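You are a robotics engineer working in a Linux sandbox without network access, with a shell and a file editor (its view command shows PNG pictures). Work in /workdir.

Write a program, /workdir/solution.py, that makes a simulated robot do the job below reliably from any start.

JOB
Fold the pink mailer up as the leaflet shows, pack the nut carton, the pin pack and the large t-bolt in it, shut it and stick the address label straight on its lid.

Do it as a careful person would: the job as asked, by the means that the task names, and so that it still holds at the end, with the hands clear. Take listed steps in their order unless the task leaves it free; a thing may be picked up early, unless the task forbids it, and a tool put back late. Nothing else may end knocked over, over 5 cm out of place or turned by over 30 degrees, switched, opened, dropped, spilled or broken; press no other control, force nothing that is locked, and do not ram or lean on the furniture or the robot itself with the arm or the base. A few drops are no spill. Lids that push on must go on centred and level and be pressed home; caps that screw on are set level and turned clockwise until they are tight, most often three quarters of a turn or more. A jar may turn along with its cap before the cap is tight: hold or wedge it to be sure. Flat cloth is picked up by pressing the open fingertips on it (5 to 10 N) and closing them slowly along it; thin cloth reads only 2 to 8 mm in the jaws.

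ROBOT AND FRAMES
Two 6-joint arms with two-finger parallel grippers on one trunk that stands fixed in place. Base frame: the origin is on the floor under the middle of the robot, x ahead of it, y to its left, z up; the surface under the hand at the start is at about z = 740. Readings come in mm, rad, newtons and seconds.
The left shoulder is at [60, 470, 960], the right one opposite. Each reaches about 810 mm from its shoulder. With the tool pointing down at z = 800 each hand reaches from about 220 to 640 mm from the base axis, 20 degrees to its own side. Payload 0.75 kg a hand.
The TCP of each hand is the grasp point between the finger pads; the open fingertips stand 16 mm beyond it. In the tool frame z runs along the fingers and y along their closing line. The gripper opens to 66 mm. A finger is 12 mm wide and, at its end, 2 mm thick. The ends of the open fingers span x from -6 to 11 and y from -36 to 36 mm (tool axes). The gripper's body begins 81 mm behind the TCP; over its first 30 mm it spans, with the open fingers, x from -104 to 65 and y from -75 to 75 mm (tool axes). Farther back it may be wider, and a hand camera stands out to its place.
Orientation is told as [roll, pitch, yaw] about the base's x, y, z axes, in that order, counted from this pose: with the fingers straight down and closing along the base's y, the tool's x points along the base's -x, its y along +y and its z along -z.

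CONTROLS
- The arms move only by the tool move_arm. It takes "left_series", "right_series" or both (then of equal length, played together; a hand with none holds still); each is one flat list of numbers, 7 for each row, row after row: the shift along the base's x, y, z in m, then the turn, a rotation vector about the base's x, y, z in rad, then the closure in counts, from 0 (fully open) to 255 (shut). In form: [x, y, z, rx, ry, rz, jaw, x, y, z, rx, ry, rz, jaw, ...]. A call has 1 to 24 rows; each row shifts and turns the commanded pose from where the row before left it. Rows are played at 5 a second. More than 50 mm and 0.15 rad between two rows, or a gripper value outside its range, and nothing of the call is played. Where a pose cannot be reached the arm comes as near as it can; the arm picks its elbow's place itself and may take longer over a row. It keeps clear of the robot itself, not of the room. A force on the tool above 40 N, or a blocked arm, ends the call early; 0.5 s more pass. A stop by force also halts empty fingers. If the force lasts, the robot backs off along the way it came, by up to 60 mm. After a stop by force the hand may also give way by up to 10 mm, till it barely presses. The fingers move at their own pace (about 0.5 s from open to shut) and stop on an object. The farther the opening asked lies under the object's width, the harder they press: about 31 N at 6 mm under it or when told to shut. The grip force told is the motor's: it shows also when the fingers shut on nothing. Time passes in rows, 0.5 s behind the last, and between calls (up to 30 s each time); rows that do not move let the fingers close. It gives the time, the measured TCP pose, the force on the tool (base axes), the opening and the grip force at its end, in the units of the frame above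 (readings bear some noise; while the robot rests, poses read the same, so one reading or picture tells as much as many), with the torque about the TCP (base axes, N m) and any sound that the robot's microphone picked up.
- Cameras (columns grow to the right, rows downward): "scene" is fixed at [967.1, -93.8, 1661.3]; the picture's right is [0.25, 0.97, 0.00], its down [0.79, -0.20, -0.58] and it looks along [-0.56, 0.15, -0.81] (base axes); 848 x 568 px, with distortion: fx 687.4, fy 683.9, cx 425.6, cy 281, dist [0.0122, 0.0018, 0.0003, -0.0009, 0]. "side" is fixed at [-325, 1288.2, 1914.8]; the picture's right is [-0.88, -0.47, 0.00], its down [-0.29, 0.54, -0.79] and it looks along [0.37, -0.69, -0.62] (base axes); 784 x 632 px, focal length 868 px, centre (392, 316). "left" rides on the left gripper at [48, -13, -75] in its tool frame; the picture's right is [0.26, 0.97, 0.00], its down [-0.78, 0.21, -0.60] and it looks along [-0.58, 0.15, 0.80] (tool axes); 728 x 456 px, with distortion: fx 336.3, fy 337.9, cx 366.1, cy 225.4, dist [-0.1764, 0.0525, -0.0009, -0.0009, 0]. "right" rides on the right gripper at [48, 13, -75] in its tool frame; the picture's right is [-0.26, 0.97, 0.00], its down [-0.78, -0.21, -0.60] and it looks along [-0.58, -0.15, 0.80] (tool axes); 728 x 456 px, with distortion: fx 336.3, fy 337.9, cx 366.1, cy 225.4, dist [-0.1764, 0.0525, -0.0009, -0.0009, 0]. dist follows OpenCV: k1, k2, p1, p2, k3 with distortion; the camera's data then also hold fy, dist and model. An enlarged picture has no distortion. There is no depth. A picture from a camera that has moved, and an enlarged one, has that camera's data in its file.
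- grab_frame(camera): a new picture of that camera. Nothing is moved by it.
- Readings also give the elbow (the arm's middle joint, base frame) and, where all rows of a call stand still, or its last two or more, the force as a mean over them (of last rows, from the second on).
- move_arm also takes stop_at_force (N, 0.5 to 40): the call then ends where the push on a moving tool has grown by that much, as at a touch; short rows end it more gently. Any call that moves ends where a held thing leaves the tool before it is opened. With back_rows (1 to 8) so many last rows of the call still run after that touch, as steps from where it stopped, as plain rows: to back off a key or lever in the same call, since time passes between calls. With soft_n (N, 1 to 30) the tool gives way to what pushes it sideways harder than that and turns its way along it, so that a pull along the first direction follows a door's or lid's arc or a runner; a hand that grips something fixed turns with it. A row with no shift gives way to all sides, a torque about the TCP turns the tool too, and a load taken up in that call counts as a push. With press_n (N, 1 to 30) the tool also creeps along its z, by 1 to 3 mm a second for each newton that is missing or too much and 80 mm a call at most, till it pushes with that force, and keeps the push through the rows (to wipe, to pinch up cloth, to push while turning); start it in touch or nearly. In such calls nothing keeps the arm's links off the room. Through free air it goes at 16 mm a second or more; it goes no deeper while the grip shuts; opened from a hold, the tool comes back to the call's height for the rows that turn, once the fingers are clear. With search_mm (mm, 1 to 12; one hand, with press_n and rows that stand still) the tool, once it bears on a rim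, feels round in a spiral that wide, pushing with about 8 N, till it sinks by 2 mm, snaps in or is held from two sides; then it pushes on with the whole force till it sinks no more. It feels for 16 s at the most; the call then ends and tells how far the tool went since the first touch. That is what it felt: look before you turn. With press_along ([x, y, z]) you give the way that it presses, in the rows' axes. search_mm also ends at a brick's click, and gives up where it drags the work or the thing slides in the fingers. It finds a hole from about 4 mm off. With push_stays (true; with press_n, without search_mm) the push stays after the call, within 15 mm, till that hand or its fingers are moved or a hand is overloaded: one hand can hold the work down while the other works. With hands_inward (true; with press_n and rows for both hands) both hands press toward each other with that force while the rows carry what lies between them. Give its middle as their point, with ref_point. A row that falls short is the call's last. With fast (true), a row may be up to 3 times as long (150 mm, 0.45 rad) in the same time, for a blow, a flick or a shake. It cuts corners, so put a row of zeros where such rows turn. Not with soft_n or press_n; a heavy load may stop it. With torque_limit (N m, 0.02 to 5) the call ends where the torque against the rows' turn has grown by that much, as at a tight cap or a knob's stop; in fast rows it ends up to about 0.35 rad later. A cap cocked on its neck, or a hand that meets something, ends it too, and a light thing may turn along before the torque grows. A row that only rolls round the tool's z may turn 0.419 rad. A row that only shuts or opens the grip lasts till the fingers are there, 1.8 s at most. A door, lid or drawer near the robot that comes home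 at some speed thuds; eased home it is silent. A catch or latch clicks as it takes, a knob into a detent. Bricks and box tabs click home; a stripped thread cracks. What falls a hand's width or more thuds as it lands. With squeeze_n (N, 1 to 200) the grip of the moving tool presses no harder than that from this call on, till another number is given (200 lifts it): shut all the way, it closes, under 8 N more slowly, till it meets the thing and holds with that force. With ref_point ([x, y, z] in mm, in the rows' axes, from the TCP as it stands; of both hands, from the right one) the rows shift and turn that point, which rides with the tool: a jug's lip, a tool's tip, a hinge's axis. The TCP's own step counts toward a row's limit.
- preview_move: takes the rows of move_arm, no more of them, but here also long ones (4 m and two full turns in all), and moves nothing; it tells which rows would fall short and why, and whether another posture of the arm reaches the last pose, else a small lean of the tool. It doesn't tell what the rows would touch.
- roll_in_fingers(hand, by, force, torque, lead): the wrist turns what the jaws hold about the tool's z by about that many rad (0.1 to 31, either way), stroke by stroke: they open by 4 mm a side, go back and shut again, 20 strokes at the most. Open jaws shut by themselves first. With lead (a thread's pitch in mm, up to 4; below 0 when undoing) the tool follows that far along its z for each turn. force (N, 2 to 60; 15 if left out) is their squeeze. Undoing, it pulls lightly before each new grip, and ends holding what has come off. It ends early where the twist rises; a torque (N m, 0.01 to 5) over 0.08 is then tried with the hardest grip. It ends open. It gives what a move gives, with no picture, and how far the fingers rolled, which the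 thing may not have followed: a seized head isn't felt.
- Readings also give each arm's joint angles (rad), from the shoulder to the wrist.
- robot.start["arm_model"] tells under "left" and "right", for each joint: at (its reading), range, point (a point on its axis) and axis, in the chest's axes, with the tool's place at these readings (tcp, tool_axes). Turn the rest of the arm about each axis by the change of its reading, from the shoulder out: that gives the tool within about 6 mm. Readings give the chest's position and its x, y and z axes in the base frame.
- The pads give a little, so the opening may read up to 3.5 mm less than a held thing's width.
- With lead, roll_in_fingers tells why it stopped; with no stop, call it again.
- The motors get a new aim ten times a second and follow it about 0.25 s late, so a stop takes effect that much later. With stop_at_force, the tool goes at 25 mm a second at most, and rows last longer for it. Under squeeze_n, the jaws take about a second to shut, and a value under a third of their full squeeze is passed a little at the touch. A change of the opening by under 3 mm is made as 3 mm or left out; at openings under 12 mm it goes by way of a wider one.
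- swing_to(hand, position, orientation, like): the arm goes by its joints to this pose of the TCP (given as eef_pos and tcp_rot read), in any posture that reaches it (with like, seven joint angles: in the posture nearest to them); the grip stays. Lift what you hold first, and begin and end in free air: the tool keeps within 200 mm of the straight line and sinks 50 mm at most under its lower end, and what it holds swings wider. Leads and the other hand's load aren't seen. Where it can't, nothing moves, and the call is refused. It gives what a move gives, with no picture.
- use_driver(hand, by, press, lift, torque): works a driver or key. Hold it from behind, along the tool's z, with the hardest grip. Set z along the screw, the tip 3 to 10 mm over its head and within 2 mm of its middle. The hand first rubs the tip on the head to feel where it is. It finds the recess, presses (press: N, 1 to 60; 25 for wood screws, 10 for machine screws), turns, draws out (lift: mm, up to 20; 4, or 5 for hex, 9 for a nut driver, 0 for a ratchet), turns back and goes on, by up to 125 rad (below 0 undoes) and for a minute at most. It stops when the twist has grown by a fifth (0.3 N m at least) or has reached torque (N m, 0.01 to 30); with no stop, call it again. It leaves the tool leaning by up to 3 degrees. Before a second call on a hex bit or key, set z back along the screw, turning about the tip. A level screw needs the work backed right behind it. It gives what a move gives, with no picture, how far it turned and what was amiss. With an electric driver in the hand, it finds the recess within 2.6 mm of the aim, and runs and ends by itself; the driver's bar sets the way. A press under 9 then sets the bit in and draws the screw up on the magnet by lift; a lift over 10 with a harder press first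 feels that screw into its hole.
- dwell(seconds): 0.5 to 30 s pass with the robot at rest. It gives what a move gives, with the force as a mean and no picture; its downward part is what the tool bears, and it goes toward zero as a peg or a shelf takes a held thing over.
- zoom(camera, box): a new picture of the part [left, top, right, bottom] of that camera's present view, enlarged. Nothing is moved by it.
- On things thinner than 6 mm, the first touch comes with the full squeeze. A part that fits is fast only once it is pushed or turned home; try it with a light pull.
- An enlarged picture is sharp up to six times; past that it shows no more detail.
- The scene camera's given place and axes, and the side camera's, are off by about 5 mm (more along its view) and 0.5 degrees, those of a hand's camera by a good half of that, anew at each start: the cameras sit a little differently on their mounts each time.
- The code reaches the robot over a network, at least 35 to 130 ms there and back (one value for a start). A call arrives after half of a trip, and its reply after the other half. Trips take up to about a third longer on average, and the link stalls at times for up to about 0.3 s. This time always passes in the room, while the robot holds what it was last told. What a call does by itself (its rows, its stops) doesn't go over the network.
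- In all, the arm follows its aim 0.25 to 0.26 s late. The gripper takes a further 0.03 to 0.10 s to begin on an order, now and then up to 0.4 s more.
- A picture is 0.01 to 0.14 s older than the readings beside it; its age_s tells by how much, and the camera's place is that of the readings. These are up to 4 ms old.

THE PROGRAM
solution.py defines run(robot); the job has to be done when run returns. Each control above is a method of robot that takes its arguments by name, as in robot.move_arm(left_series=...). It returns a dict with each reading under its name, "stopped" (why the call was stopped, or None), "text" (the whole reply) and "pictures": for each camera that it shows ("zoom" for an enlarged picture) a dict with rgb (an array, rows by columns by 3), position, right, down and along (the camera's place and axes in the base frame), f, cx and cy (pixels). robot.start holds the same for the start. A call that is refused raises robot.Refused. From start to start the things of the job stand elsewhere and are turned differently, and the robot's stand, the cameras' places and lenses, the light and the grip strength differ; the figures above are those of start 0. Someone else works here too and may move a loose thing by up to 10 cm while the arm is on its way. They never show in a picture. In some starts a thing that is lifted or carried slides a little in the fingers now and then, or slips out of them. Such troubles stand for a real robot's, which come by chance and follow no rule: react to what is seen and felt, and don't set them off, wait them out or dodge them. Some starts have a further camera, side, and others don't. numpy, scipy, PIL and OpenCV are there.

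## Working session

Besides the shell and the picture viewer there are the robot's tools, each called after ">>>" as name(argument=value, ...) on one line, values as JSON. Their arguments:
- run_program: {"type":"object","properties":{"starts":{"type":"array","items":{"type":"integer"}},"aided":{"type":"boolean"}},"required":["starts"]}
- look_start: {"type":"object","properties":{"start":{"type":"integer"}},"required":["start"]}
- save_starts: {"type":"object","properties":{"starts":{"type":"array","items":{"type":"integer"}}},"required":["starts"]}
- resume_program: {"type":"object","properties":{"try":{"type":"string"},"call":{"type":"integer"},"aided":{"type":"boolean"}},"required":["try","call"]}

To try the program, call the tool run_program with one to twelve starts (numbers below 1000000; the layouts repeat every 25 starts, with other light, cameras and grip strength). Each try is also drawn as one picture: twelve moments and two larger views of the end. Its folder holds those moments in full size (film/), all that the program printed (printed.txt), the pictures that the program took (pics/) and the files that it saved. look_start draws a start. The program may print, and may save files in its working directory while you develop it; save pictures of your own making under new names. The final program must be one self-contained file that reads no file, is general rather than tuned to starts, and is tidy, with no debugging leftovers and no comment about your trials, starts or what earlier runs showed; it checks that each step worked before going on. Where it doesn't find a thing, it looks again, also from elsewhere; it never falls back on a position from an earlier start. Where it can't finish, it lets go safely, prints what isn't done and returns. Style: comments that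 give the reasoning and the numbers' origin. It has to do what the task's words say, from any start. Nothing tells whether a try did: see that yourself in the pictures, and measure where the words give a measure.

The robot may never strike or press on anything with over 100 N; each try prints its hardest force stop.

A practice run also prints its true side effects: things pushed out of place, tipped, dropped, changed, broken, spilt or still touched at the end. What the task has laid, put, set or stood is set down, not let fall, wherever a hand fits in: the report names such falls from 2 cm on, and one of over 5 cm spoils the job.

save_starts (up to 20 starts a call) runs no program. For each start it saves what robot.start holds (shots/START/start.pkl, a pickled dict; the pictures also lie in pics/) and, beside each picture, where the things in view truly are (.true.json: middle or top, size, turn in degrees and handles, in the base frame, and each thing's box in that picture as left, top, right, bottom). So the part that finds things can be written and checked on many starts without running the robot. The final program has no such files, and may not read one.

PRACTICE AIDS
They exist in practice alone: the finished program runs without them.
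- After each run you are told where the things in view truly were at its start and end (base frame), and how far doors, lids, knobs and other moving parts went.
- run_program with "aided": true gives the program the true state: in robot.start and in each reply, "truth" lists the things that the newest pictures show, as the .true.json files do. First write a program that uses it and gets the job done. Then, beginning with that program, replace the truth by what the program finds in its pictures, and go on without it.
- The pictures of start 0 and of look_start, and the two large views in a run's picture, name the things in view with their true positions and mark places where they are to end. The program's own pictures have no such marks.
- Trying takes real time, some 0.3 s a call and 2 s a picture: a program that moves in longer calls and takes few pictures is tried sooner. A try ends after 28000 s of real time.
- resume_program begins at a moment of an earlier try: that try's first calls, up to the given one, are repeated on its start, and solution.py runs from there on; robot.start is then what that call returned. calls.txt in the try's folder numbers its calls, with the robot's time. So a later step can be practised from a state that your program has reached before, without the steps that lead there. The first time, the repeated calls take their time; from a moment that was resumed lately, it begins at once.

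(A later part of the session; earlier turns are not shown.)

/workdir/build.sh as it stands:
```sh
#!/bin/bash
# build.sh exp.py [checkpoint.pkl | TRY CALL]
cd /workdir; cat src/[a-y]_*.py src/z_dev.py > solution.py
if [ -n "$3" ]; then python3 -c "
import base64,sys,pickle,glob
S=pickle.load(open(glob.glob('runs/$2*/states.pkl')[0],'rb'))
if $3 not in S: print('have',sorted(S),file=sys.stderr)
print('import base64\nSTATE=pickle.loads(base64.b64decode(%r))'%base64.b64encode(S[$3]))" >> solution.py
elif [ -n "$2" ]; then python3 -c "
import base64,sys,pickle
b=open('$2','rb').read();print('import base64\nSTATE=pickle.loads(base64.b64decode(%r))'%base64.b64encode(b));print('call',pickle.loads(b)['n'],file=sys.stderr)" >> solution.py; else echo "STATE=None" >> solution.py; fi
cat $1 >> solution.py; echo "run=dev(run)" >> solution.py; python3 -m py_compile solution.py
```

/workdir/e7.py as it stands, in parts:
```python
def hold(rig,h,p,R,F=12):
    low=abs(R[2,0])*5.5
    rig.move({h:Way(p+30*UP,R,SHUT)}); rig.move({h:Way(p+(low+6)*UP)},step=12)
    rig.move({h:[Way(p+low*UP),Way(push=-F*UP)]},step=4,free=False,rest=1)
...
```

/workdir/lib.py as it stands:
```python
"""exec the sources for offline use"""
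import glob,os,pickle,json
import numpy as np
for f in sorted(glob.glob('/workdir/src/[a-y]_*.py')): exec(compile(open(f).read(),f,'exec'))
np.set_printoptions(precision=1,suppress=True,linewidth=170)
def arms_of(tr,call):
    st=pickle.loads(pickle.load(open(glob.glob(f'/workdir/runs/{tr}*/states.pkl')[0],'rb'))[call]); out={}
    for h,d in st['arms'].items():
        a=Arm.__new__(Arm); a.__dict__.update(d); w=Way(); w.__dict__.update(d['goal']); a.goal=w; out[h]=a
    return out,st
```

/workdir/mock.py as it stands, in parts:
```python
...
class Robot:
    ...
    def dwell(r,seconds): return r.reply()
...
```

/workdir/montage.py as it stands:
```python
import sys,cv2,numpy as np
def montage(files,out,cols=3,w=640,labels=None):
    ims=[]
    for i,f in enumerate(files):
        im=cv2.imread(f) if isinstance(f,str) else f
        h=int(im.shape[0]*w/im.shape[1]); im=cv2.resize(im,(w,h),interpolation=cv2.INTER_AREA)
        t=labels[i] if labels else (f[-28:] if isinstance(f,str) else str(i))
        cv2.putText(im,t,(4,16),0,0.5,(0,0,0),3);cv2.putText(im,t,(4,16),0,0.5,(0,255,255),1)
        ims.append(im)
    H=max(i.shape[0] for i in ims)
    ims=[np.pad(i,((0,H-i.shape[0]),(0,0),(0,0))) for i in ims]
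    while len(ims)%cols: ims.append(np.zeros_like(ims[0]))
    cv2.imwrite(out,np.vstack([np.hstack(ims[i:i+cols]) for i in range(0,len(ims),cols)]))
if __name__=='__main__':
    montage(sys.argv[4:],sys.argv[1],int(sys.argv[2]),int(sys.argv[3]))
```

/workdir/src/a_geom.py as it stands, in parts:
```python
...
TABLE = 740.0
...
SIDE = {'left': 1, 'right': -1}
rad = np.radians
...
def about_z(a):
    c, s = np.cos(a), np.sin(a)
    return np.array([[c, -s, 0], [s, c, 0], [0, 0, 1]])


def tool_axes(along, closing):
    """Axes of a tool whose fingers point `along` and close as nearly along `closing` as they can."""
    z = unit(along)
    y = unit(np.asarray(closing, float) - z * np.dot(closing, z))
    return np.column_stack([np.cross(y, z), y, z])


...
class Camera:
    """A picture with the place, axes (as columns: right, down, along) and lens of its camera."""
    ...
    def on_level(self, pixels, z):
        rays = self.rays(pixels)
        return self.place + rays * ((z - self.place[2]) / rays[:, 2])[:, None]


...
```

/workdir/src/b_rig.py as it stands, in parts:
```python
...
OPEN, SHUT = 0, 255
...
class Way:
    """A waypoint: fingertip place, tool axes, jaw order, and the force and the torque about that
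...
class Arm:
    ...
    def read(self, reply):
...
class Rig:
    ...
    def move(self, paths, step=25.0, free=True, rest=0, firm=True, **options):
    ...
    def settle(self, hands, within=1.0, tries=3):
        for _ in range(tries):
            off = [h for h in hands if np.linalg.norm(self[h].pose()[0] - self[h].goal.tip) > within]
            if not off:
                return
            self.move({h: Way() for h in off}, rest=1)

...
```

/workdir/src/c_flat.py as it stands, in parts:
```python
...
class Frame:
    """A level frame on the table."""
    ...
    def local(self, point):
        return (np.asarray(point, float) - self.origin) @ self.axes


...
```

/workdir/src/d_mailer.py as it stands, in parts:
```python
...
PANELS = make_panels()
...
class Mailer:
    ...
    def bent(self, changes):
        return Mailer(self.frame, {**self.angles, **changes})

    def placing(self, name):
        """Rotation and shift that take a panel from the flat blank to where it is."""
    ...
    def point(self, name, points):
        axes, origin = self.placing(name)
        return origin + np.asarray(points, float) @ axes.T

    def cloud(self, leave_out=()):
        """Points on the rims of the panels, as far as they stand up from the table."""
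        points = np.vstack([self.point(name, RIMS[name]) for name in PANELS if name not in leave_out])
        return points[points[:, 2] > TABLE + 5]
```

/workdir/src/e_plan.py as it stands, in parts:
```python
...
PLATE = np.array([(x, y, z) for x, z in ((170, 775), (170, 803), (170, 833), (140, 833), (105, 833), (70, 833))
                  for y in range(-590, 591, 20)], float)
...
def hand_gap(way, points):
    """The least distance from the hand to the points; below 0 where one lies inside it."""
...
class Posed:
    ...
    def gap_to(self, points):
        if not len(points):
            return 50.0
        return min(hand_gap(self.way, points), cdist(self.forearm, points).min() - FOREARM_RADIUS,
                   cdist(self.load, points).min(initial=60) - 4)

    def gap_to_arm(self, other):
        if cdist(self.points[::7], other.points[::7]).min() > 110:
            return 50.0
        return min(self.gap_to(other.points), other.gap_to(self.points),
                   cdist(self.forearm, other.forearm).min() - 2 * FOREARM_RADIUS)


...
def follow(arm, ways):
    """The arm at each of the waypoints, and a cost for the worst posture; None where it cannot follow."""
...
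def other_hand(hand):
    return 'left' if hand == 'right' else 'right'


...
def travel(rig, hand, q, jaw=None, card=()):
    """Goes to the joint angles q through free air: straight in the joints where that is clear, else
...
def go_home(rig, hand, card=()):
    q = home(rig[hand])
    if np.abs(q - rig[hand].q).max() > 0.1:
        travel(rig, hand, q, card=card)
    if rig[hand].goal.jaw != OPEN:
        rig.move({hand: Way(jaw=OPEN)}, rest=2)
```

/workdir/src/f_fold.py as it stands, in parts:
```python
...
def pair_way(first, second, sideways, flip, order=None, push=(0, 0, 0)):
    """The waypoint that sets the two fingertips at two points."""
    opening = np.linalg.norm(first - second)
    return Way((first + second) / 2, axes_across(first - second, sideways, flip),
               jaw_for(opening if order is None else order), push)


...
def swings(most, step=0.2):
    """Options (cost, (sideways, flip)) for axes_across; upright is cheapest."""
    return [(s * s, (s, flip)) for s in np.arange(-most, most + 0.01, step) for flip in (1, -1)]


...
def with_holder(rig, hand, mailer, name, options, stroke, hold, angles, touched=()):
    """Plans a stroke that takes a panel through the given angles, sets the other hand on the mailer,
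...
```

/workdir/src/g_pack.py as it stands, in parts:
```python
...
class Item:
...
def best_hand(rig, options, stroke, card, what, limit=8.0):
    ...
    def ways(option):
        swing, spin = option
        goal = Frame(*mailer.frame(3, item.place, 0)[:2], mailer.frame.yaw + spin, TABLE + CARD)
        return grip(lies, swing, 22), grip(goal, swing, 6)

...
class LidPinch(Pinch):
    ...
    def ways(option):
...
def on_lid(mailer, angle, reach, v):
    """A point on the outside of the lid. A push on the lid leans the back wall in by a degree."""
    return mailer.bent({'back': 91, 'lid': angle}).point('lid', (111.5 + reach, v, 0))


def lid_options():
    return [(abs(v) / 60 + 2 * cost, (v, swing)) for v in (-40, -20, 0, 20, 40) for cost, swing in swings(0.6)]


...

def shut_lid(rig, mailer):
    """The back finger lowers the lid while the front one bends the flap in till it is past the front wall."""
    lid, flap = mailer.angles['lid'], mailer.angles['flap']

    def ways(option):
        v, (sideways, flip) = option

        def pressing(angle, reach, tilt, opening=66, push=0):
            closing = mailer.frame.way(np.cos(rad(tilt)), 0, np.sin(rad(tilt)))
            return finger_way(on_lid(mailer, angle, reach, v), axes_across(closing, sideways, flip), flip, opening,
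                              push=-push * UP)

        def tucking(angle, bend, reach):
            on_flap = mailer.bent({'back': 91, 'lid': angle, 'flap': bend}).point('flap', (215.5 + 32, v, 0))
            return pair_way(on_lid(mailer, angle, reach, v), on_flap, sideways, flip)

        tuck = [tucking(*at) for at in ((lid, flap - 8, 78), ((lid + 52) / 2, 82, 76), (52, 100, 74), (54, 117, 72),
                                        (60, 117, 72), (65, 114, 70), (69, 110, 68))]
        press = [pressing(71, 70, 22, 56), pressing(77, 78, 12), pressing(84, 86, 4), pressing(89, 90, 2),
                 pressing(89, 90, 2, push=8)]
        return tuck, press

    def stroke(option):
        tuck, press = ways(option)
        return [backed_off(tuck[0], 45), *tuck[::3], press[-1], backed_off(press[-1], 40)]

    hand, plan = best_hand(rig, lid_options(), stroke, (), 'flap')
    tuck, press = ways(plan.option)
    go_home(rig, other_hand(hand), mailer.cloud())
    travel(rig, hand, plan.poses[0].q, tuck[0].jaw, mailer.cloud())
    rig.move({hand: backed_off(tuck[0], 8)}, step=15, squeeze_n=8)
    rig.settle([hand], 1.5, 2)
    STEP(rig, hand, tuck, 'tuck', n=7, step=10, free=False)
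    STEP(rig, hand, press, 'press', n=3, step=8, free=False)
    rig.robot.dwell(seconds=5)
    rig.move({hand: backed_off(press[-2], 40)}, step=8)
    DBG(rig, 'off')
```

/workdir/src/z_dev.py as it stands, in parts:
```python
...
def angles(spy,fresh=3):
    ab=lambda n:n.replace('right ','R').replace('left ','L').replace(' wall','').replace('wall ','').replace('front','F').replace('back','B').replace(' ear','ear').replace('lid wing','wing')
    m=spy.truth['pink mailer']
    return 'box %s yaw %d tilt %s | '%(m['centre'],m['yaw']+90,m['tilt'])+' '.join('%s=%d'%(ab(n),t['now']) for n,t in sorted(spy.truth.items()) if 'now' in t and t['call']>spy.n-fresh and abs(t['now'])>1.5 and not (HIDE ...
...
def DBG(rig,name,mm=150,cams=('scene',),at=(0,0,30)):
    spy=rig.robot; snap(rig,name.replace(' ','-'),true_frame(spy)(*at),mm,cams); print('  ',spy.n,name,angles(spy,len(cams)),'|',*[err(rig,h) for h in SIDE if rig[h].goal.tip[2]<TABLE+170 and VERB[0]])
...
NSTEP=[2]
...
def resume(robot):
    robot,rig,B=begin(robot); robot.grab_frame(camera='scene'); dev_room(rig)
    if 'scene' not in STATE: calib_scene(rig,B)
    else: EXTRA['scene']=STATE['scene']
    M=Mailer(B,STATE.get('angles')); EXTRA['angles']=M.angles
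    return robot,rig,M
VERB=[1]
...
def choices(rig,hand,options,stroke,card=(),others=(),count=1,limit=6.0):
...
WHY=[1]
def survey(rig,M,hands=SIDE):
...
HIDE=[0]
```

>>> resume_program(try="044_start0", call=646, aided=true)

```text
start 0: the program ran to its end; ended at 999 s after 51 calls; force stops 0; side effects: none; picture: runs/045_start0/film.png
truly, at the start (base frame, mm): pink mailer middle [361.0, 2.0, 741.0], turned -93.0 degrees; nut carton middle [427.0, 401.0, 760.0], turned 60.0 degrees; pink mailer inside top [365.0, 2.0, 742.0], turned -93.0 degrees; pin pack middle [395.0, 338.0, 761.0], turned 60.0 degrees; large t-bolt middle [462.0, 461.0, 760.0], turned 60.0 degrees; address label middle [299.0, -318.0, 815.0], turned -76.0 degrees; pink mailer front wall middle [279.0, 7.0, 741.0], turned to 0.0 degrees (shut 90.0, open 0.0); pink mailer right outer wall middle [355.0, -112.0, 741.0], turned to -0.0 degrees (shut 90.0, open 0.0); pink mailer back wall middle [444.0, -2.0, 741.0], turned to -0.0 degrees (shut 90.0, open 0.0); pink mailer right front ear middle [275.0, -100.0, 741.0], turned to -0.0 degrees (shut 90.0, open 0.0); pink mailer right wall top middle [353.0, -144.0, 741.0], turned to 0.0 degrees (shut 90.0, open 0.0); pink mailer right back ear middle [436.0, -108.0, 741.0], turned to 0.0 degrees (shut 90.0, open 0.0); pink mailer right inner wall middle [352.0, -174.0, 741.0], turned to 0.0 degrees (shut 90.0, open 0.0); pink mailer left outer wall middle [367.0, 117.0, 741.0], turned to -0.0 degrees (shut 90.0, open 0.0); pink mailer left front ear middle [286.0, 113.0, 741.0], turned to -0.0 degrees (shut 90.0, open 0.0); pink mailer left back ear middle [447.0, 105.0, 741.0], turned to 0.0 degrees (shut 90.0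, open 0.0)
truly, at the end (base frame, mm): pink mailer middle [380.0, 4.0, 741.0], turned -96.0 degrees; nut carton middle [382.0, 2.0, 750.0], turned -97.0 degrees; pink mailer inside top [384.0, 4.0, 742.0], turned -96.0 degrees; pin pack middle [376.0, -35.0, 751.0], turned -99.0 degrees; large t-bolt middle [391.0, 43.0, 750.0], turned -97.0 degrees; address label middle [299.0, -318.0, 815.0], turned -76.0 degrees; label feeder middle [341.0, -308.0, 777.0], turned -76.0 degrees; pink mailer right lid wing middle [367.0, -73.0, 812.0], turned to 88.7 degrees (shut 90.0, open 0.0); pink mailer left lid wing middle [384.0, 82.0, 812.0], turned to 87.9 degrees (shut 90.0, open 0.0); pink mailer right wall top middle [370.0, -79.0, 799.0], turned to 89.3 degrees (shut 90.0, open 0.0); pink mailer left wall top middle [389.0, 87.0, 799.0], turned to 91.1 degrees (shut 90.0, open 0.0); pink mailer right outer wall middle [370.0, -82.0, 770.0], turned to 89.6 degrees (shut 90.0, open 0.0); pink mailer right inner wall middle [371.0, -77.0, 770.0], turned to 91.0 degrees (shut 90.0, open 0.0); pink mailer left outer wall middle [389.0, 89.0, 770.0], turned to 89.6 degrees (shut 90.0, open 0.0); pink mailer right back ear middle [400.0, -82.0, 768.0], turned to 89.5 degrees (shut 90.0, open 0.0); pink mailer tuck flap middle [324.0, 10.0, 847.0], turned to 63.3 degrees (shut 90.0, open 0.0)
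truly, parts that move: pink mailer front wall turns from 90 (shut) to 0 (open) degrees: 0 at the start, 0 to 91.1 on the way, 90.8 at the end; pink mailer right outer wall turns from 90 (shut) to 0 (open) degrees: -0 at the start, -0 to 90 on the way, 89.6 at the end; pink mailer back wall turns from 90 (shut) to 0 (open) degrees: -0 at the start, -0 to 91.3 on the way, 90.3 at the end; pink mailer right front ear turns from 90 (shut) to 0 (open) degrees: -0 at the start, -0 to -0 on the way, -0 at the end; pink mailer right wall top turns from 90 (shut) to 0 (open) degrees: 0 at the start, 0 to 89.4 on the way, 89.3 at the end; pink mailer right back ear turns from 90 (shut) to 0 (open) degrees: 0 at the start, 0 to 89.5 on the way, 89.5 at the end; pink mailer right inner wall turns from 90 (shut) to 0 (open) degrees: 0 at the start, 0 to 91.2 on the way, 91 at the end; pink mailer left outer wall turns from 90 (shut) to 0 (open) degrees: -0 at the start, -0 to 89.8 on the way, 89.6 at the end
plan lid right [0.0, -0.4, -1.0] 0.33
   652 lower box [359.0, 4.0, 741.0] yaw -7 tilt 0 | Lwing=88 lid=70 Rwing=88 tuck flap=63 | r dP [ 2.5 -3.7  1.8] dR 0.6 F [1.4 1.  3.1] op 0.0
   seen 658 box [359.0, 4.0, 741.0] yaw -7 tilt 0 | Lwing=87 Rwing=88 tuck flap=63
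== call 662 t 936.3 {'lid': 43}
plan flap left [0.0, 0.2, 1.0] 0.11
   668 tuck box [359.0, 4.0, 741.0] yaw -7 tilt 0 | Lwing=87 lid=43 Rwing=88 tuck flap=63 | l dP [-0.8  0.8 -2.6] dR 0.4 F [ 1.5 -2.5  2.3] op 52.0
   670 tuck box [359.0, 4.0, 741.0] yaw -7 tilt 0 | Lwing=87 lid=51 Rwing=88 tuck flap=73 | l dP [-1.6  0.8 -0.2] dR 1.1 F [ 6.  -8.4 -0.4] op 46.2
   672 tuck box [359.0, 4.0, 741.0] yaw -7 tilt 0 | Lwing=87 lid=58 Rwing=88 tuck flap=90 | l dP [-4.2  0.7 -0.2] dR 1.4 F [ 4.1 -7.6 -0.7] op 40.6
   674 tuck box [380.0, 4.0, 741.0] yaw -6 tilt 0 | Lwing=88 lid=62 Rwing=88 tuck flap=76 | l dP [-0.4  2.   0.9] dR 1.4 F [ 3.7 -8.  -1.2] op 34.6
   676 tuck box [380.0, 4.0, 741.0] yaw -6 tilt 0 | Lwing=88 lid=67 Rwing=88 tuck flap=76 | l dP [-0.3  2.2 -0.3] dR 1.0 F [ 1.  -2.7  1.9] op 34.6
   678 tuck box [380.0, 4.0, 741.0] yaw -6 tilt 0 | Lwing=88 lid=70 Rwing=88 tuck flap=73 | l dP [-0.4  2.3  1.1] dR 1.3 F [ 0.3 -1.6  4. ] op 37.7
   680 tuck box [380.0, 4.0, 741.0] yaw -6 tilt 0 | Lwing=88 lid=72 Rwing=88 tuck flap=72 | l dP [ 0.3 -0.2  2.3] dR 1.3 F [-1.   4.9  2.7] op 40.8
   682 press box [380.0, 4.0, 741.0] yaw -6 tilt 0 | Lwing=88 lid=77 Rwing=88 tuck flap=63 | l dP [1.9 2.5 1.3] dR 1.1 F [-3.1  6.8  2.3] op 66.0
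   684 press box [380.0, 4.0, 741.0] yaw -6 tilt 0 | Lwing=88 lid=85 Rwing=88 tuck flap=59 | l dP [1.5 2.1 2.9] dR 0.5 F [-3.9  7.1  0.9] op 65.8
   686 press box [380.0, 4.0, 741.0] yaw -6 tilt 0 | Lwing=88 lid=86 Rwing=88 tuck flap=61 | l dP [-2.4  2.8 -4.8] dR 0.9 F [-1.4  1.6  4.1] op 65.8
   689 off box [380.0, 4.0, 741.0] yaw -6 tilt 0 | Lwing=88 lid=58 Rwing=88 tuck flap=63 | l dP [-1.4  0.5  1.1] dR 1.0 F [-0.6  0.9 -3.4] op 65.9
   seen 693 box [380.0, 4.0, 741.0] yaw -6 tilt 0 | Lwing=87 Rwing=88 tuck flap=63
== call 695 t 968.1 {'lid': 90, 'flap': 90}
   697 shut box [380.0, 4.0, 741.0] yaw -6 tilt 0 | Lwing=87 Rwing=88 |
last call 697
```

```bash
cd /workdir
python3 - <<'E'
s=open('src/g_pack.py').read()
s=s.replace('''def shut_lid(rig, mailer):''','''class Backstop:
    """Shut fingertips behind the back wall, which keep the box from sliding away."""
    touched = ['back']

    def __init__(self, mailer):
        self.mailer = mailer

    def options(self):
        return [(abs(v) / 100 + (lean - 0.6) ** 2 + back - 0.45, (v, lean, back, roll)) for v in (0, 15) for lean in (0.4, 0.7, 1.0)
                for back in (0.45, 0.65) for roll in np.arange(4) * np.pi / 2]

    def stroke(self, hand, option):
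        v, lean, back, roll = option
        s, frame = SIDE[hand], self.mailer.frame
        body = frame.way(np.sin(back), s * np.cos(back) * np.sin(lean), np.cos(back) * np.cos(lean))
        axes = tool_axes(-body, frame.way(1, 0, 0)) @ about_z(roll)
        way = Way(frame(54.3 + 1.5 + 3.5 * abs(np.sin(roll)), s * v, 42), axes, SHUT)
        return [Way(way.tip + frame.way(*by), axes, SHUT) for by in ((15, 0, 45), (12, 0, 0), (0, 0, 0))]

    def take(self, rig, hand, way):
        rig.move({hand: Way(way.tip + self.mailer.frame.way(7, 0, 0))}, step=15)
        rig.settle([hand], 1.5, 1)
        rig.move({hand: way}, step=4, rest=1)

    def release(self, rig, hand):
        rig.move({hand: [Way(rig[hand].goal.tip + self.mailer.frame.way(15, 0, up)) for up in (0, 45)]}, step=15)


def shut_lid(rig, hand, mailer):''')
s=s.replace('''        tuck = [tucking(*at) for at in ((lid, flap - 8, 78), ((lid + 52) / 2, 82, 76), (52, 100, 74), (54, 117, 72),
                                        (60, 117, 72), (65, 114, 70), (69, 110, 68))]''','''        high = min(lid + 2, 50)
        tuck = [tucking(*at) for at in ((lid, flap - 8, 78), (high, 85, 76), (high, 105, 74), (high + 3, 117, 72),
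                                        (60, 117, 72), (65, 114, 70), (69, 110, 68))]''')
s=s.replace("(215.5 + 32, v, 0)","(215.5 + 34, v, 0)")
s=s.replace('''    hand, plan = best_hand(rig, lid_options(), stroke, (), 'flap')
    tuck, press = ways(plan.option)
    go_home(rig, other_hand(hand), mailer.cloud())
    travel(rig, hand, plan.poses[0].q, tuck[0].jaw, mailer.cloud())
''','''    hold = Backstop(mailer)
    tuck, press = ways(with_holder(rig, hand, mailer, 'lid', lid_options(), stroke, hold, (lid, 90), list(PANELS)[1:]))
''')
s=s.replace('''    DBG(rig, 'off')
''','''    DBG(rig, 'off')
    hold.release(rig, other_hand(hand))
''')
open('src/g_pack.py','w').write(s)
E
cat > e31.py <<'E'
HIDE[0]=1; NSTEP[0]=1; VERB[0]=1; WHY[0]=0
def run(robot):
    robot,rig,M=resume(robot); mock=robot.start.get('mock')
    def after(guess,hands=SIDE):
        nonlocal M
        M=survey(rig,M.bent(guess),hands); print('== call',robot.n,'t',robot.t,guess,{k:M.angles[k] for k in('back','lid','flap')})
    print({k:M.angles[k] for k in('back','lid','flap')}); M=M.bent({'lid':42})
    shut_lid(rig,'right',M); after({'lid':90,'flap':90}); robot.dwell(seconds=30); DBG(rig,'shut',90,at=(-30,0,60))
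E
./build.sh e31.py 045_start0 662; python3 mock.py | grep -E "plan|Tr"
```

```text
Traceback (most recent call last):
  File "/workdir/mock.py", line 29, in <module>
    t=time.time();G['run'](Robot());print('cpu',round(time.time()-t,1))
                  ~~~~~~~~^^^^^^^^^
  File "/workdir/solution.py", line 1421, in run
    try: f(robot)
         ~^^^^^^^
  File "/workdir/solution.py", line 1530, in run
    shut_lid(rig,'right',M); after({'lid':90,'flap':90}); robot.dwell(seconds=30); DBG(rig,'shut',90,at=(-30,0,60))
    ~~~~~~~~^^^^^^^^^^^^^^^
  File "/workdir/solution.py", line 1348, in shut_lid
    tuck, press = ways(with_holder(rig, hand, mailer, 'lid', lid_options(), stroke, hold, (lid, 90), list(PANELS)[1:]))
                       ~~~~~~~~~~~^^^^^^^^^^^^^^^^^^^^^^^^^^^^^^^^^^^^^^^^^^^^^^^^^^^^^^^^^^^^^^^^^^^^^^^^^^^^^^^^^^^^
  File "/workdir/solution.py", line 855, in with_holder
    work, grip = choose_pair(choices(rig, hand, options, stroke, mailer.cloud([*family(name), *hold.touched, *touched]), count=8),
                 ~~~~~~~~~~~^^^^^^^^^^^^^^^^^^^^^^^^^^^^^^^^^^^^^^^^^^^^^^^^^^^^^^^^^^^^^^^^^^^^^^^^^^^^^^^^^^^^^^^^^^^^^^^^^^^^^^
  File "/workdir/solution.py", line 686, in choose_pair
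    raise Trouble(f'the hands cannot get at the {what}')
<run_path>.Trouble: the hands cannot get at the lid
```

>>> resume_program(try="045_start0", call=662, aided=true)

```text
start 0: the program crashed; ended at 937 s after 1 calls; force stops 0; side effects: none; picture: runs/046_start0/film.png
truly, at the start (base frame, mm): pink mailer middle [361.0, 2.0, 741.0], turned -93.0 degrees; nut carton middle [427.0, 401.0, 760.0], turned 60.0 degrees; pink mailer inside top [365.0, 2.0, 742.0], turned -93.0 degrees; pin pack middle [395.0, 338.0, 761.0], turned 60.0 degrees; large t-bolt middle [462.0, 461.0, 760.0], turned 60.0 degrees; address label middle [299.0, -318.0, 815.0], turned -76.0 degrees; pink mailer front wall middle [279.0, 7.0, 741.0], turned to 0.0 degrees (shut 90.0, open 0.0); pink mailer right outer wall middle [355.0, -112.0, 741.0], turned to -0.0 degrees (shut 90.0, open 0.0); pink mailer back wall middle [444.0, -2.0, 741.0], turned to -0.0 degrees (shut 90.0, open 0.0); pink mailer right front ear middle [275.0, -100.0, 741.0], turned to -0.0 degrees (shut 90.0, open 0.0); pink mailer right wall top middle [353.0, -144.0, 741.0], turned to 0.0 degrees (shut 90.0, open 0.0); pink mailer right back ear middle [436.0, -108.0, 741.0], turned to 0.0 degrees (shut 90.0, open 0.0); pink mailer right inner wall middle [352.0, -174.0, 741.0], turned to 0.0 degrees (shut 90.0, open 0.0); pink mailer left outer wall middle [367.0, 117.0, 741.0], turned to -0.0 degrees (shut 90.0, open 0.0); pink mailer left front ear middle [286.0, 113.0, 741.0], turned to -0.0 degrees (shut 90.0, open 0.0); pink mailer left back ear middle [447.0, 105.0, 741.0], turned to 0.0 degrees (shut 90.0, open 0.0)
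truly, at the end (base frame, mm): pink mailer middle [359.0, 4.0, 741.0], turned -97.0 degrees; nut carton middle [361.0, 2.0, 750.0], turned -98.0 degrees; pink mailer inside top [363.0, 3.0, 742.0], turned -97.0 degrees; pin pack middle [356.0, -35.0, 751.0], turned -100.0 degrees; large t-bolt middle [371.0, 43.0, 750.0], turned -98.0 degrees; address label middle [299.0, -318.0, 815.0], turned -76.0 degrees; label feeder middle [341.0, -308.0, 777.0], turned -76.0 degrees; pink mailer left lid wing middle [369.0, 82.0, 824.0], turned to 87.7 degrees (shut 90.0, open 0.0); pink mailer right lid wing middle [349.0, -73.0, 824.0], turned to 88.7 degrees (shut 90.0, open 0.0); pink mailer left wall top middle [370.0, 87.0, 799.0], turned to 91.2 degrees (shut 90.0, open 0.0); pink mailer right wall top middle [348.0, -79.0, 799.0], turned to 89.3 degrees (shut 90.0, open 0.0); pink mailer left front ear middle [340.0, 91.0, 769.0], turned to 89.5 degrees (shut 90.0, open 0.0); pink mailer tuck flap middle [316.0, 10.0, 869.0], turned to 63.4 degrees (shut 90.0, open 0.0); pink mailer left outer wall middle [370.0, 89.0, 770.0], turned to 89.6 degrees (shut 90.0, open 0.0); pink mailer left inner wall middle [369.0, 85.0, 770.0], turned to 88.8 degrees (shut 90.0, open 0.0); pink mailer right outer wall middle [348.0, -81.0, 770.0], turned to 89.6 degrees (shut 90.0, open 0.0)
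truly, parts that move: pink mailer front wall turns from 90 (shut) to 0 (open) degrees: 0 at the start, 0 to 89.4 on the way, 89.4 at the end; pink mailer right outer wall turns from 90 (shut) to 0 (open) degrees: -0 at the start, -0 to 89.6 on the way, 89.6 at the end; pink mailer back wall turns from 90 (shut) to 0 (open) degrees: -0 at the start, -0 to 91.3 on the way, 91.3 at the end; pink mailer right front ear turns from 90 (shut) to 0 (open) degrees: -0 at the start, -0 to -0 on the way, -0 at the end; pink mailer right wall top turns from 90 (shut) to 0 (open) degrees: 0 at the start, 0 to 89.3 on the way, 89.3 at the end; pink mailer right back ear turns from 90 (shut) to 0 (open) degrees: 0 at the start, 0 to 89.5 on the way, 89.5 at the end; pink mailer right inner wall turns from 90 (shut) to 0 (open) degrees: 0 at the start, 0 to 91.1 on the way, 91 at the end; pink mailer left outer wall turns from 90 (shut) to 0 (open) degrees: -0 at the start, -0 to 89.6 on the way, 89.6 at the end
{'back': 91.3, 'lid': 41.0, 'flap': 63.4}
Traceback (most recent call last):
  File "solution.py", line 1421, in run
    try: f(robot)
         ~^^^^^^^
  File "solution.py", line 1530, in run
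    shut_lid(rig,'right',M); after({'lid':90,'flap':90}); robot.dwell(seconds=30); DBG(rig,'shut',90,at=(-30,0,60))
    ~~~~~~~~^^^^^^^^^^^^^^^
  File "solution.py", line 1348, in shut_lid
    tuck, press = ways(with_holder(rig, hand, mailer, 'lid', lid_options(), stroke, hold, (lid, 90), list(PANELS)[1:]))
                       ~~~~~~~~~~~^^^^^^^^^^^^^^^^^^^^^^^^^^^^^^^^^^^^^^^^^^^^^^^^^^^^^^^^^^^^^^^^^^^^^^^^^^^^^^^^^^^^
  File "solution.py", line 855, in with_holder
    work, grip = choose_pair(choices(rig, hand, options, stroke, mailer.cloud([*family(name), *hold.touched, *touched]), count=8),
                 ~~~~~~~~~~~^^^^^^^^^^^^^^^^^^^^^^^^^^^^^^^^^^^^^^^^^^^^^^^^^^^^^^^^^^^^^^^^^^^^^^^^^^^^^^^^^^^^^^^^^^^^^^^^^^^^^^
  File "solution.py", line 686, in choose_pair
    raise Trouble(f'the hands cannot get at the {what}')
<run_path>.Trouble: the hands cannot get at the lid
```

```bash
cd /workdir; cat > an8.py <<'E'
from lib import *
A,st=arms_of('045',662)
class R: 
    room=PLATE
    def __getitem__(s,h): return A[h]
rig=R(); M=Mailer(Frame(*st['B']),st['angles'])
import lib
for hand in SIDE:
    def wh(rig,hand,mailer,name,options,stroke,hold,angles,touched=()):
        H=other_hand(hand)
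        W=choices(rig,hand,options,stroke,(),count=30)
        hs=[]
        for c,o in hold.options():
            f=follow(rig[H],hold.stroke(H,o))
            if f: hs.append((c+f[1],o,f[0],min(p.points[36:,2].min() for p in f[0])-TABLE,min(p.gap_to(mailer.cloud(['back'])) for p in f[0])))
        print(hand,len(W),len(hs),len(hold.options()))
        res=[]
        for w in W:
            for c,o,P,tb,cd in hs:
                res.append((min(P[-1].gap_to_arm(x) for x in w.poses),w.cost,c,w.option,o,tb,cd))
        for r in sorted(res,key=lambda r:-(min(r[0],25)-3*(r[1]+r[2])))[:8]: print('  gap %.0f cost %.2f %.2f'%r[:3],np.round(np.hstack(r[3]),2).tolist(),np.round(r[4],2).tolist(),'table %.0f card %.0f'%r[5:])
        raise KeyError
    lib.with_holder=wh
    try: shut_lid(rig,hand,M)
    except KeyError: pass
E
python3 an8.py
```

```text
left 12 20 48
  gap 29 cost 0.12 0.08 [0.0, 0.2, 1.0] [0.0, 0.7, 0.45, 0.0] table 31 card 3
  gap 30 cost 0.12 0.20 [0.0, 0.2, 1.0] [15.0, 0.7, 0.45, 4.71] table 45 card 3
  gap 32 cost 0.12 0.23 [0.0, 0.2, 1.0] [15.0, 0.7, 0.45, 0.0] table 31 card 3
  gap 37 cost 0.12 0.23 [0.0, 0.2, 1.0] [0.0, 1.0, 0.45, 4.71] table 15 card 4
  gap 38 cost 0.12 0.25 [0.0, 0.2, 1.0] [0.0, 1.0, 0.45, 0.0] table -10 card 3
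  gap 38 cost 0.12 0.38 [0.0, 0.2, 1.0] [15.0, 1.0, 0.45, 4.71] table 15 card 4
  gap 43 cost 0.12 0.40 [0.0, 0.2, 1.0] [15.0, 1.0, 0.45, 0.0] table -10 card 3
  gap 28 cost 0.12 0.42 [0.0, 0.2, 1.0] [15.0, 1.0, 0.45, 3.14] table 25 card 3
right 17 0 48
```

```bash
cd /workdir; python3 - <<'E'
s=open('src/g_pack.py').read()
a=s.index("        return [(abs(v) / 100 + (lean - 0.6) ** 2 + back - 0.45"); b=s.index("        return [Way(way.tip + frame.way(*by), axes, SHUT)")
s=s[:a]+'''        return [(abs(v) / 100 + (lean - 0.6) ** 2 + (back - 0.3) ** 2, (v, lean, back, roll)) for v in (0, 15)
                for lean in (0.4, 0.7, 1.0) for back in (-0.1, 0.1, 0.3) for roll in np.arange(4) * np.pi / 2]

    def stroke(self, hand, option):
        v, lean, back, roll = option
        s, frame = SIDE[hand], self.mailer.frame
        body = frame.way(np.sin(back), s * np.cos(back) * np.sin(lean), np.cos(back) * np.cos(lean))
        axes = tool_axes(-body, frame.way(1, 0, 0)) @ about_z(roll)
        way = Way(frame(68, s * v, 49), axes, SHUT)
        # It is the flank of the fingers that meets the wall's upper edge.
        way.tip -= frame.way(hand_gap(way, frame([(53.5, s * (v + by), 58) for by in range(0, 30, 3)])), 0, 0)
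'''+s[b:]
open('src/g_pack.py','w').write(s)
E
python3 an8.py; ./build.sh e31.py 045_start0 662; python3 mock.py | grep -E "plan|Tr"
```

```text
left 12 67 72
  gap 29 cost 0.12 0.27 [0.0, 0.2, 1.0] [0.0, 1.0, 0.3, 0.0] table 1 card -1
  gap 28 cost 0.12 0.34 [0.0, 0.2, 1.0] [0.0, 1.0, 0.1, 0.0] table 6 card -5
  gap 36 cost 0.12 0.40 [0.0, 0.2, 1.0] [15.0, 1.0, 0.3, 4.71] table 27 card 0
  gap 44 cost 0.12 0.42 [0.0, 0.2, 1.0] [15.0, 1.0, 0.3, 0.0] table 1 card -1
  gap 28 cost 0.12 0.44 [0.0, 0.2, 1.0] [15.0, 1.0, 0.3, 3.14] table 36 card -1
  gap 33 cost 0.12 0.47 [0.0, 0.2, 1.0] [15.0, 1.0, 0.1, 4.71] table 31 card -3
  gap 36 cost 0.12 0.48 [0.0, 0.2, 1.0] [15.0, 1.0, 0.3, 1.57] table 27 card 0
  gap 40 cost 0.12 0.49 [0.0, 0.2, 1.0] [15.0, 1.0, 0.1, 0.0] table 6 card -3
right 17 59 72
  gap 29 cost 0.11 0.24 [0.0, -0.2, -1.0] [0.0, 1.0, 0.3, 3.14] table 1 card -1
  gap 28 cost 0.11 0.30 [0.0, -0.2, -1.0] [0.0, 1.0, 0.1, 3.14] table 6 card -5
  gap 36 cost 0.11 0.37 [0.0, -0.2, -1.0] [15.0, 1.0, 0.3, 4.71] table 27 card 0
  gap 44 cost 0.11 0.39 [0.0, -0.2, -1.0] [15.0, 1.0, 0.3, 3.14] table 1 card -1
  gap 28 cost 0.11 0.41 [0.0, -0.2, -1.0] [15.0, 1.0, 0.3, 0.0] table 36 card -1
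  gap 33 cost 0.11 0.43 [0.0, -0.2, -1.0] [15.0, 1.0, 0.1, 4.71] table 31 card -3
  gap 40 cost 0.11 0.45 [0.0, -0.2, -1.0] [15.0, 1.0, 0.1, 3.14] table 6 card -3
  gap 26 cost 0.11 0.47 [0.0, -0.2, -1.0] [15.0, 1.0, 0.1, 0.0] table 41 card -3
plan lid ([-40.0, -0.2, -1.0], 0.79) ([0.0, 0.7, 0.1, 4.71], 0.98)
```

```bash
cd /workdir; python3 - <<'E'
s=open('src/g_pack.py').read()
s=s.replace("for by in range(0, 30, 3)])), 0, 0)","for by in range(0, 70, 3)])), 0, 0)")
s=s.replace("""def lid_options():
    return [(abs(v) / 60 + 2 * cost, (v, swing)) for v in (-40, -20, 0, 20, 40) for cost, swing in swings(0.6)]""","""def lid_options():
    return [(abs(v) / 40 + 2 * cost, (v, swing)) for v in (-15, 0, 15) for cost, swing in swings(0.6)]""")
s=s.replace("    touched = ['back']\n","    touched = ['back', 'lid']\n")
open('src/g_pack.py','w').write(s)
E
./build.sh e31.py 045_start0 662; python3 mock.py | grep -E "plan|Tr"
```

```text
plan lid ([0.0, -0.2, -1.0], 0.11) ([0.0, 1.0, 0.3, 4.71], 0.33)
```

>>> resume_program(try="045_start0", call=662, aided=true)

```text
start 0: the program ran to its end; ended at 1014 s after 44 calls; force stops 0; side effects: none; picture: runs/047_start0/film.png
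truly, at the start (base frame, mm): pink mailer middle [361.0, 2.0, 741.0], turned -93.0 degrees; nut carton middle [427.0, 401.0, 760.0], turned 60.0 degrees; pink mailer inside top [365.0, 2.0, 742.0], turned -93.0 degrees; pin pack middle [395.0, 338.0, 761.0], turned 60.0 degrees; large t-bolt middle [462.0, 461.0, 760.0], turned 60.0 degrees; address label middle [299.0, -318.0, 815.0], turned -76.0 degrees; pink mailer front wall middle [279.0, 7.0, 741.0], turned to 0.0 degrees (shut 90.0, open 0.0); pink mailer right outer wall middle [355.0, -112.0, 741.0], turned to -0.0 degrees (shut 90.0, open 0.0); pink mailer back wall middle [444.0, -2.0, 741.0], turned to -0.0 degrees (shut 90.0, open 0.0); pink mailer right front ear middle [275.0, -100.0, 741.0], turned to -0.0 degrees (shut 90.0, open 0.0); pink mailer right wall top middle [353.0, -144.0, 741.0], turned to 0.0 degrees (shut 90.0, open 0.0); pink mailer right back ear middle [436.0, -108.0, 741.0], turned to 0.0 degrees (shut 90.0, open 0.0); pink mailer right inner wall middle [352.0, -174.0, 741.0], turned to 0.0 degrees (shut 90.0, open 0.0); pink mailer left outer wall middle [367.0, 117.0, 741.0], turned to -0.0 degrees (shut 90.0, open 0.0); pink mailer left front ear middle [286.0, 113.0, 741.0], turned to -0.0 degrees (shut 90.0, open 0.0); pink mailer left back ear middle [447.0, 105.0, 741.0], turned to 0.0 degrees (shut 90.0, open 0.0)
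truly, at the end (base frame, mm): pink mailer middle [361.0, 4.0, 741.0], turned -96.0 degrees; nut carton middle [364.0, 3.0, 750.0], turned -96.0 degrees; pink mailer inside top [365.0, 4.0, 742.0], turned -96.0 degrees; pin pack middle [361.0, -34.0, 751.0], turned -98.0 degrees; address label middle [299.0, -318.0, 815.0], turned -76.0 degrees; label feeder middle [341.0, -308.0, 777.0], turned -76.0 degrees; pink mailer left wall top middle [371.0, 87.0, 799.0], turned to 91.1 degrees (shut 90.0, open 0.0); pink mailer right wall top middle [352.0, -79.0, 799.0], turned to 89.3 degrees (shut 90.0, open 0.0); pink mailer left outer wall middle [371.0, 90.0, 770.0], turned to 89.6 degrees (shut 90.0, open 0.0); pink mailer left lid wing middle [369.0, 82.0, 775.0], turned to 88.4 degrees (shut 90.0, open 0.0); pink mailer left inner wall middle [370.0, 85.0, 770.0], turned to 88.8 degrees (shut 90.0, open 0.0); pink mailer right outer wall middle [351.0, -81.0, 770.0], turned to 89.6 degrees (shut 90.0, open 0.0); pink mailer right lid wing middle [352.0, -73.0, 775.0], turned to 88.7 degrees (shut 90.0, open 0.0); pink mailer right inner wall middle [352.0, -77.0, 770.0], turned to 91.0 degrees (shut 90.0, open 0.0); pink mailer left back ear middle [400.0, 84.0, 768.0], turned to 89.5 degrees (shut 90.0, open 0.0); pink mailer lid middle [361.0, 4.0, 797.0], turned to 91.0 degrees (shut 90.0, open 0.0)
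truly, parts that move: pink mailer front wall turns from 90 (shut) to 0 (open) degrees: 0 at the start, 0 to 89.4 on the way, 89.1 at the end; pink mailer right outer wall turns from 90 (shut) to 0 (open) degrees: -0 at the start, -0 to 89.6 on the way, 89.6 at the end; pink mailer back wall turns from 90 (shut) to 0 (open) degrees: -0 at the start, -0 to 91.3 on the way, 91.3 at the end; pink mailer right front ear turns from 90 (shut) to 0 (open) degrees: -0 at the start, -0 to 89.5 on the way, 89.5 at the end; pink mailer right wall top turns from 90 (shut) to 0 (open) degrees: 0 at the start, 0 to 89.3 on the way, 89.3 at the end; pink mailer right back ear turns from 90 (shut) to 0 (open) degrees: 0 at the start, 0 to 89.5 on the way, 89.5 at the end; pink mailer right inner wall turns from 90 (shut) to 0 (open) degrees: 0 at the start, 0 to 91 on the way, 91 at the end; pink mailer left outer wall turns from 90 (shut) to 0 (open) degrees: -0 at the start, -0 to 89.6 on the way, 89.6 at the end
.11) ([0.0, 1.0, 0.3, 4.71], 0.33)
   672 tuck box [359.0, 4.0, 741.0] yaw -7 tilt 0 | Lwing=87 lid=41 Rwing=88 tuck flap=63 | l dP [-0.6 -0.6 -3.1] dR 0.6 F [ 8.5 -5.6 -5.1] op 0.0 r dP [ 0.6 -0.3  0.9] dR 0.3 F [1.8 1.3 3.2] op 52.8
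   674 tuck box [359.0, 4.0, 741.0] yaw -7 tilt 0 | Lwing=87 lid=50 Rwing=88 tuck flap=73 | l dP [-1.5 -0.9 -3.3] dR 0.7 F [ 7.6 -5.2 -4. ] op 0.0 r dP [-3.3  0.5  0.1] dR 0.9 F [ 5.1 10.  -0.3] op 47.0
   676 tuck box [359.0, 4.0, 741.0] yaw -7 tilt 0 | Lwing=87 lid=50 Rwing=88 tuck flap=93 | l dP [-1.6 -0.8 -2.8] dR 0.5 F [ 9.6 -5.7 -5.3] op 0.0 r dP [-4.4  0.7  1.4] dR 1.0 F [4.1 8.5 0. ] op 41.2
   678 tuck box [361.0, 4.0, 741.0] yaw -6 tilt 0 | Lwing=87 lid=54 Rwing=88 tuck flap=103 | l dP [-1.2 -0.9 -2.9] dR 0.5 F [ 8.9 -5.9 -4. ] op 0.0 r dP [-5.2  0.6  0.4] dR 1.5 F [ 2.3  9.2 -0.5] op 36.0
   680 tuck box [361.0, 4.0, 741.0] yaw -6 tilt 0 | Lwing=88 lid=64 Rwing=88 tuck flap=103 | l dP [-1.5 -0.7 -3.2] dR 0.5 F [ 8.6 -6.7 -4.3] op 0.0 r dP [-4.4  0.8  1.7] dR 1.5 F [-0.7  1.7  3.3] op 35.9
   682 tuck box [361.0, 4.0, 741.0] yaw -6 tilt 0 | Lwing=88 lid=66 Rwing=88 tuck flap=104 | l dP [-1.5 -0.7 -3.2] dR 0.5 F [ 8.5 -5.7 -4.3] op 0.0 r dP [-2.4  1.5  3. ] dR 1.8 F [-1.1  1.7  3.2] op 39.0
   684 tuck box [361.0, 4.0, 741.0] yaw -6 tilt 0 | Lwing=88 lid=67 Rwing=88 tuck flap=102 | l dP [-1.2 -0.9 -2.1] dR 0.4 F [ 8.4 -5.7 -3.7] op 0.0 r dP [-1.3  2.4  5.3] dR 1.4 F [-2.9 -6.   1.9] op 41.5
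   686 press box [361.0, 4.0, 741.0] yaw -6 tilt 0 | Lwing=88 lid=74 Rwing=88 tuck flap=101 | l dP [-1.2 -0.9 -2.1] dR 0.4 F [ 7.  -4.8 -3.5] op 0.0 r dP [ 4.  -3.1  2.2] dR 1.0 F [-2.8 -7.8  0.5] op 65.7
   688 press box [361.0, 4.0, 741.0] yaw -6 tilt 0 | Lwing=88 lid=85 tuck flap=93 | l dP [-1.6 -0.6 -2.6] dR 0.5 F [ 7.4 -4.4 -4.4] op 0.0 r dP [ 3.3 -2.6  4.3] dR 0.6 F [-3.9 -8.1  1.9] op 65.7
   690 press box [361.0, 4.0, 741.0] yaw -6 tilt 0 | Lwing=88 lid=91 tuck flap=88 | l dP [-1.5 -0.7 -2.1] dR 0.5 F [ 6.2 -5.  -3.9] op 0.0 r dP [ 0.7 -4.6 -3.9] dR 0.8 F [-0.7 -3.4  4. ] op 65.8
   693 off box [361.0, 4.0, 741.0] yaw -6 tilt 0 | Lwing=88 lid=91 Rwing=88 tuck flap=88 | l dP [-1.6 -0.9 -1.2] dR 0.4 F [ 5.1 -3.6 -2.3] op 0.0 r dP [ 1.4 -1.3  0.7] dR 0.5 F [ 0.7 -1.2 -4.2] op 65.6
   seen 700 box [361.0, 4.0, 741.0] yaw -6 tilt 0 | Lwing=88 Rwing=88
== call 704 t 982.9 {'lid': 90, 'flap': 90} {'back': 91.3, 'lid': 91.0, 'flap': 88.6}
   706 shut box [361.0, 4.0, 741.0] yaw -6 tilt 0 | Lwing=88 lid=91 Rwing=88 |
last call 706
```

```bash
cd /workdir
python3 - <<'E'
s=open('src/g_pack.py').read()
a=s.index("        def tucking(angle, bend, reach):"); b=s.index("        return tuck, press")
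s=s[:a]+'''        def tucking(angle, bend, reach, radius):
            bent = mailer.bent({'back': 91, 'lid': angle, 'flap': bend})
            push = np.interp(bend, (flap, 110), (0, 3)) * bent.placing('flap')[0][:, 2]
            return pair_way(on_lid(mailer, angle, reach, v), bent.point('flap', (215.5 + radius, v, 0)), sideways, flip, push=push)

        high = min(lid + 2, 50)
        tuck = [tucking(*at) for at in ((lid, flap - 8, 78, 35), (high, 85, 76, 38), (high, 105, 73, 38), (high + 4, 124, 70, 37),
                                        (60, 124, 70, 35), (68, 116, 69, 30))]
        press = [pressing(69, 71, 15, 56), pressing(77, 78, 8), pressing(84, 86, 3), pressing(89, 90, 2),
                 pressing(89, 90, 2, push=8)]
'''+s[b:]
open('src/g_pack.py','w').write(s)
E
python3 montage.py v/a.png 2 800 runs/038_start0/z_label.png runs/047_start0/s_706_shut_scene.jpg; ls runs/038_start0; python3 - <<'E'
import json
for t in json.load(open('/workdir/shots/0/pics/000_scene.true.json')) if isinstance(json.load(open('/workdir/shots/0/pics/000_scene.true.json')),list) else json.load(open('/workdir/shots/0/pics/000_scene.true.json')).get('things',[]):
    if 'label' in t['name']: print(t)
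E
```

```text
calls.txt
film
film.png
pics
printed.txt
s_519_feeder_side.jpg
s_522_feeder_side.jpg
s_523_feeder_scene.jpg
s_524_bolt_side.jpg
s_525_bolt_scene.jpg
solution.py
states.pkl
z_bolt.pkl
z_bolt.png
z_items.pkl
z_items.png
z_label.pkl
z_label.png
{'name': 'address label', 'centre': [299.0, -318.0, 815.0], 'size': [60.0, 80.0, 0.0], 'yaw': -76.0, 'tilt': 0, 'foot_top_z': [814.0, 816.0], 'box': [135, 262, 190, 316]}
```

View /workdir/v/a.png

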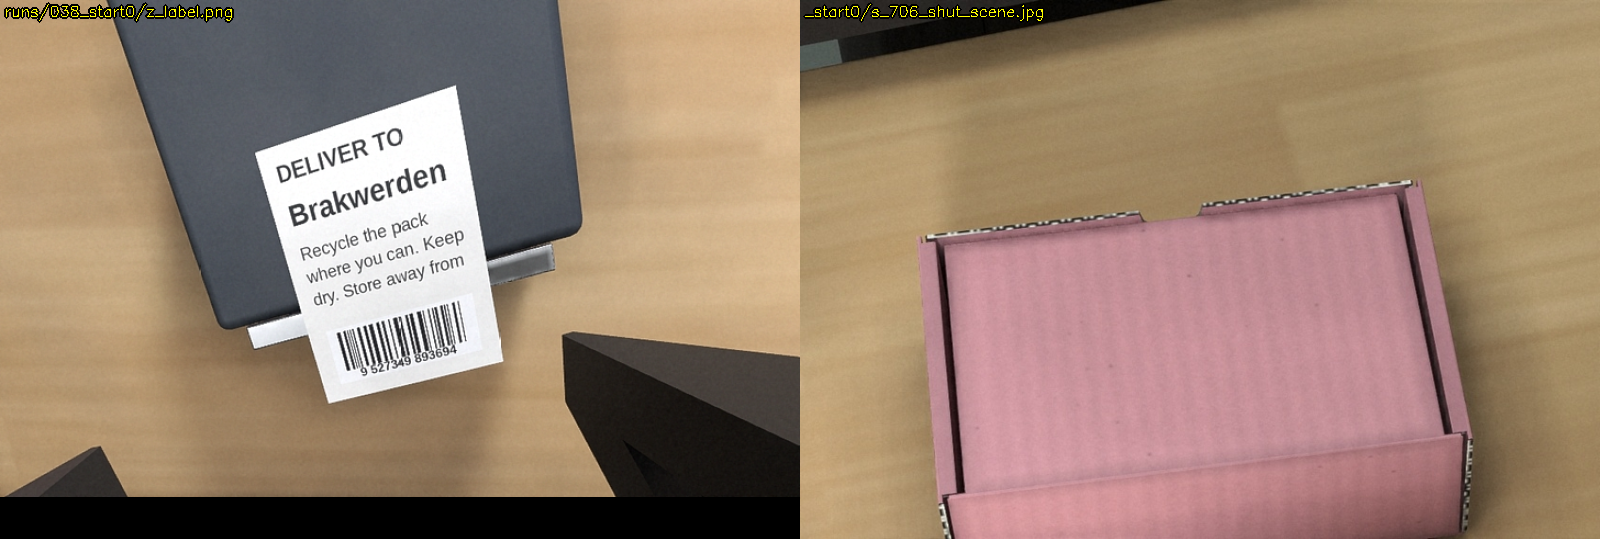

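```bash
cd /workdir; cat > an9.py <<'E'
from lib import *
d=pickle.load(open('runs/038_start0/z_label.pkl','rb')); print(type(d), [type(x) for x in d] if not isinstance(d,dict) else d.keys())
c=Camera(*d) if not isinstance(d,dict) else None
k=c.rgb.shape[1]/800
px=np.array([(255,153),(456,86),(503,361),(329,403),(248,329),(253,349),(555,268),(553,243),(218,325),(581,232)])*k
P=c.on_level(px,815); print(P)
F=Frame(299,-318,rad(14),815); print(F.local(P))
for s in range(25):
    T=json.load(open(f'shots/{s}/pics/000_scene.true.json')); T=T if isinstance(T,list) else T['things']
    import glob
    D={}
    for f in glob.glob(f'shots/{s}/pics/*.true.json'):
        for t in json.load(open(f)): D[t['name']]=t
    l=D.get('address label'); m=D['pink mailer']; n=D.get('nut carton')
    print(s,'label',l and (l['centre'],l['yaw']+90),'blank',m['centre'][:2],m['yaw']+90,'carton',n and (n['centre'][:2],n['yaw']-90))
E
python3 an9.py; python3 montage.py v/a.png 2 800 runs/038_start0/s_519_feeder_side.jpg runs/038_start0/s_522_feeder_side.jpg
```

```text
<class 'tuple'> [<class 'dict'>, <class 'numpy.ndarray'>, <class 'numpy.ndarray'>]
[[ 327.5 -279.4  815. ]
 [ 341.6 -337.8  815. ]
 [ 264.6 -356.5  815. ]
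 [ 250.4 -298.7  815. ]
 [ 276.  -272.4  815. ]
 [ 269.3 -273.5  815. ]
 [ 293.  -369.8  815. ]
 [ 300.1 -368.5  815. ]
 [ 277.4 -262.3  815. ]
 [ 303.  -376.2  815. ]]
[[ 37.   30.6   0. ]
 [ 36.6 -29.5   0. ]
 [-42.7 -29.    0. ]
 [-42.4  30.5   0. ]
 [-11.3  49.8   0. ]
 [-18.   50.4   0. ]
 [-18.4 -48.8   0. ]
 [-11.1 -49.2   0. ]
 [ -7.5  59.3   0. ]
 [-10.2 -57.5   0. ]]Traceback (most recent call last):
  File "/workdir/an9.py", line 13, in <module>
    for t in json.load(open(f)): D[t['name']]=t
                                   ~^^^^^^^^
TypeError: string indices must be integers, not 'str'
```

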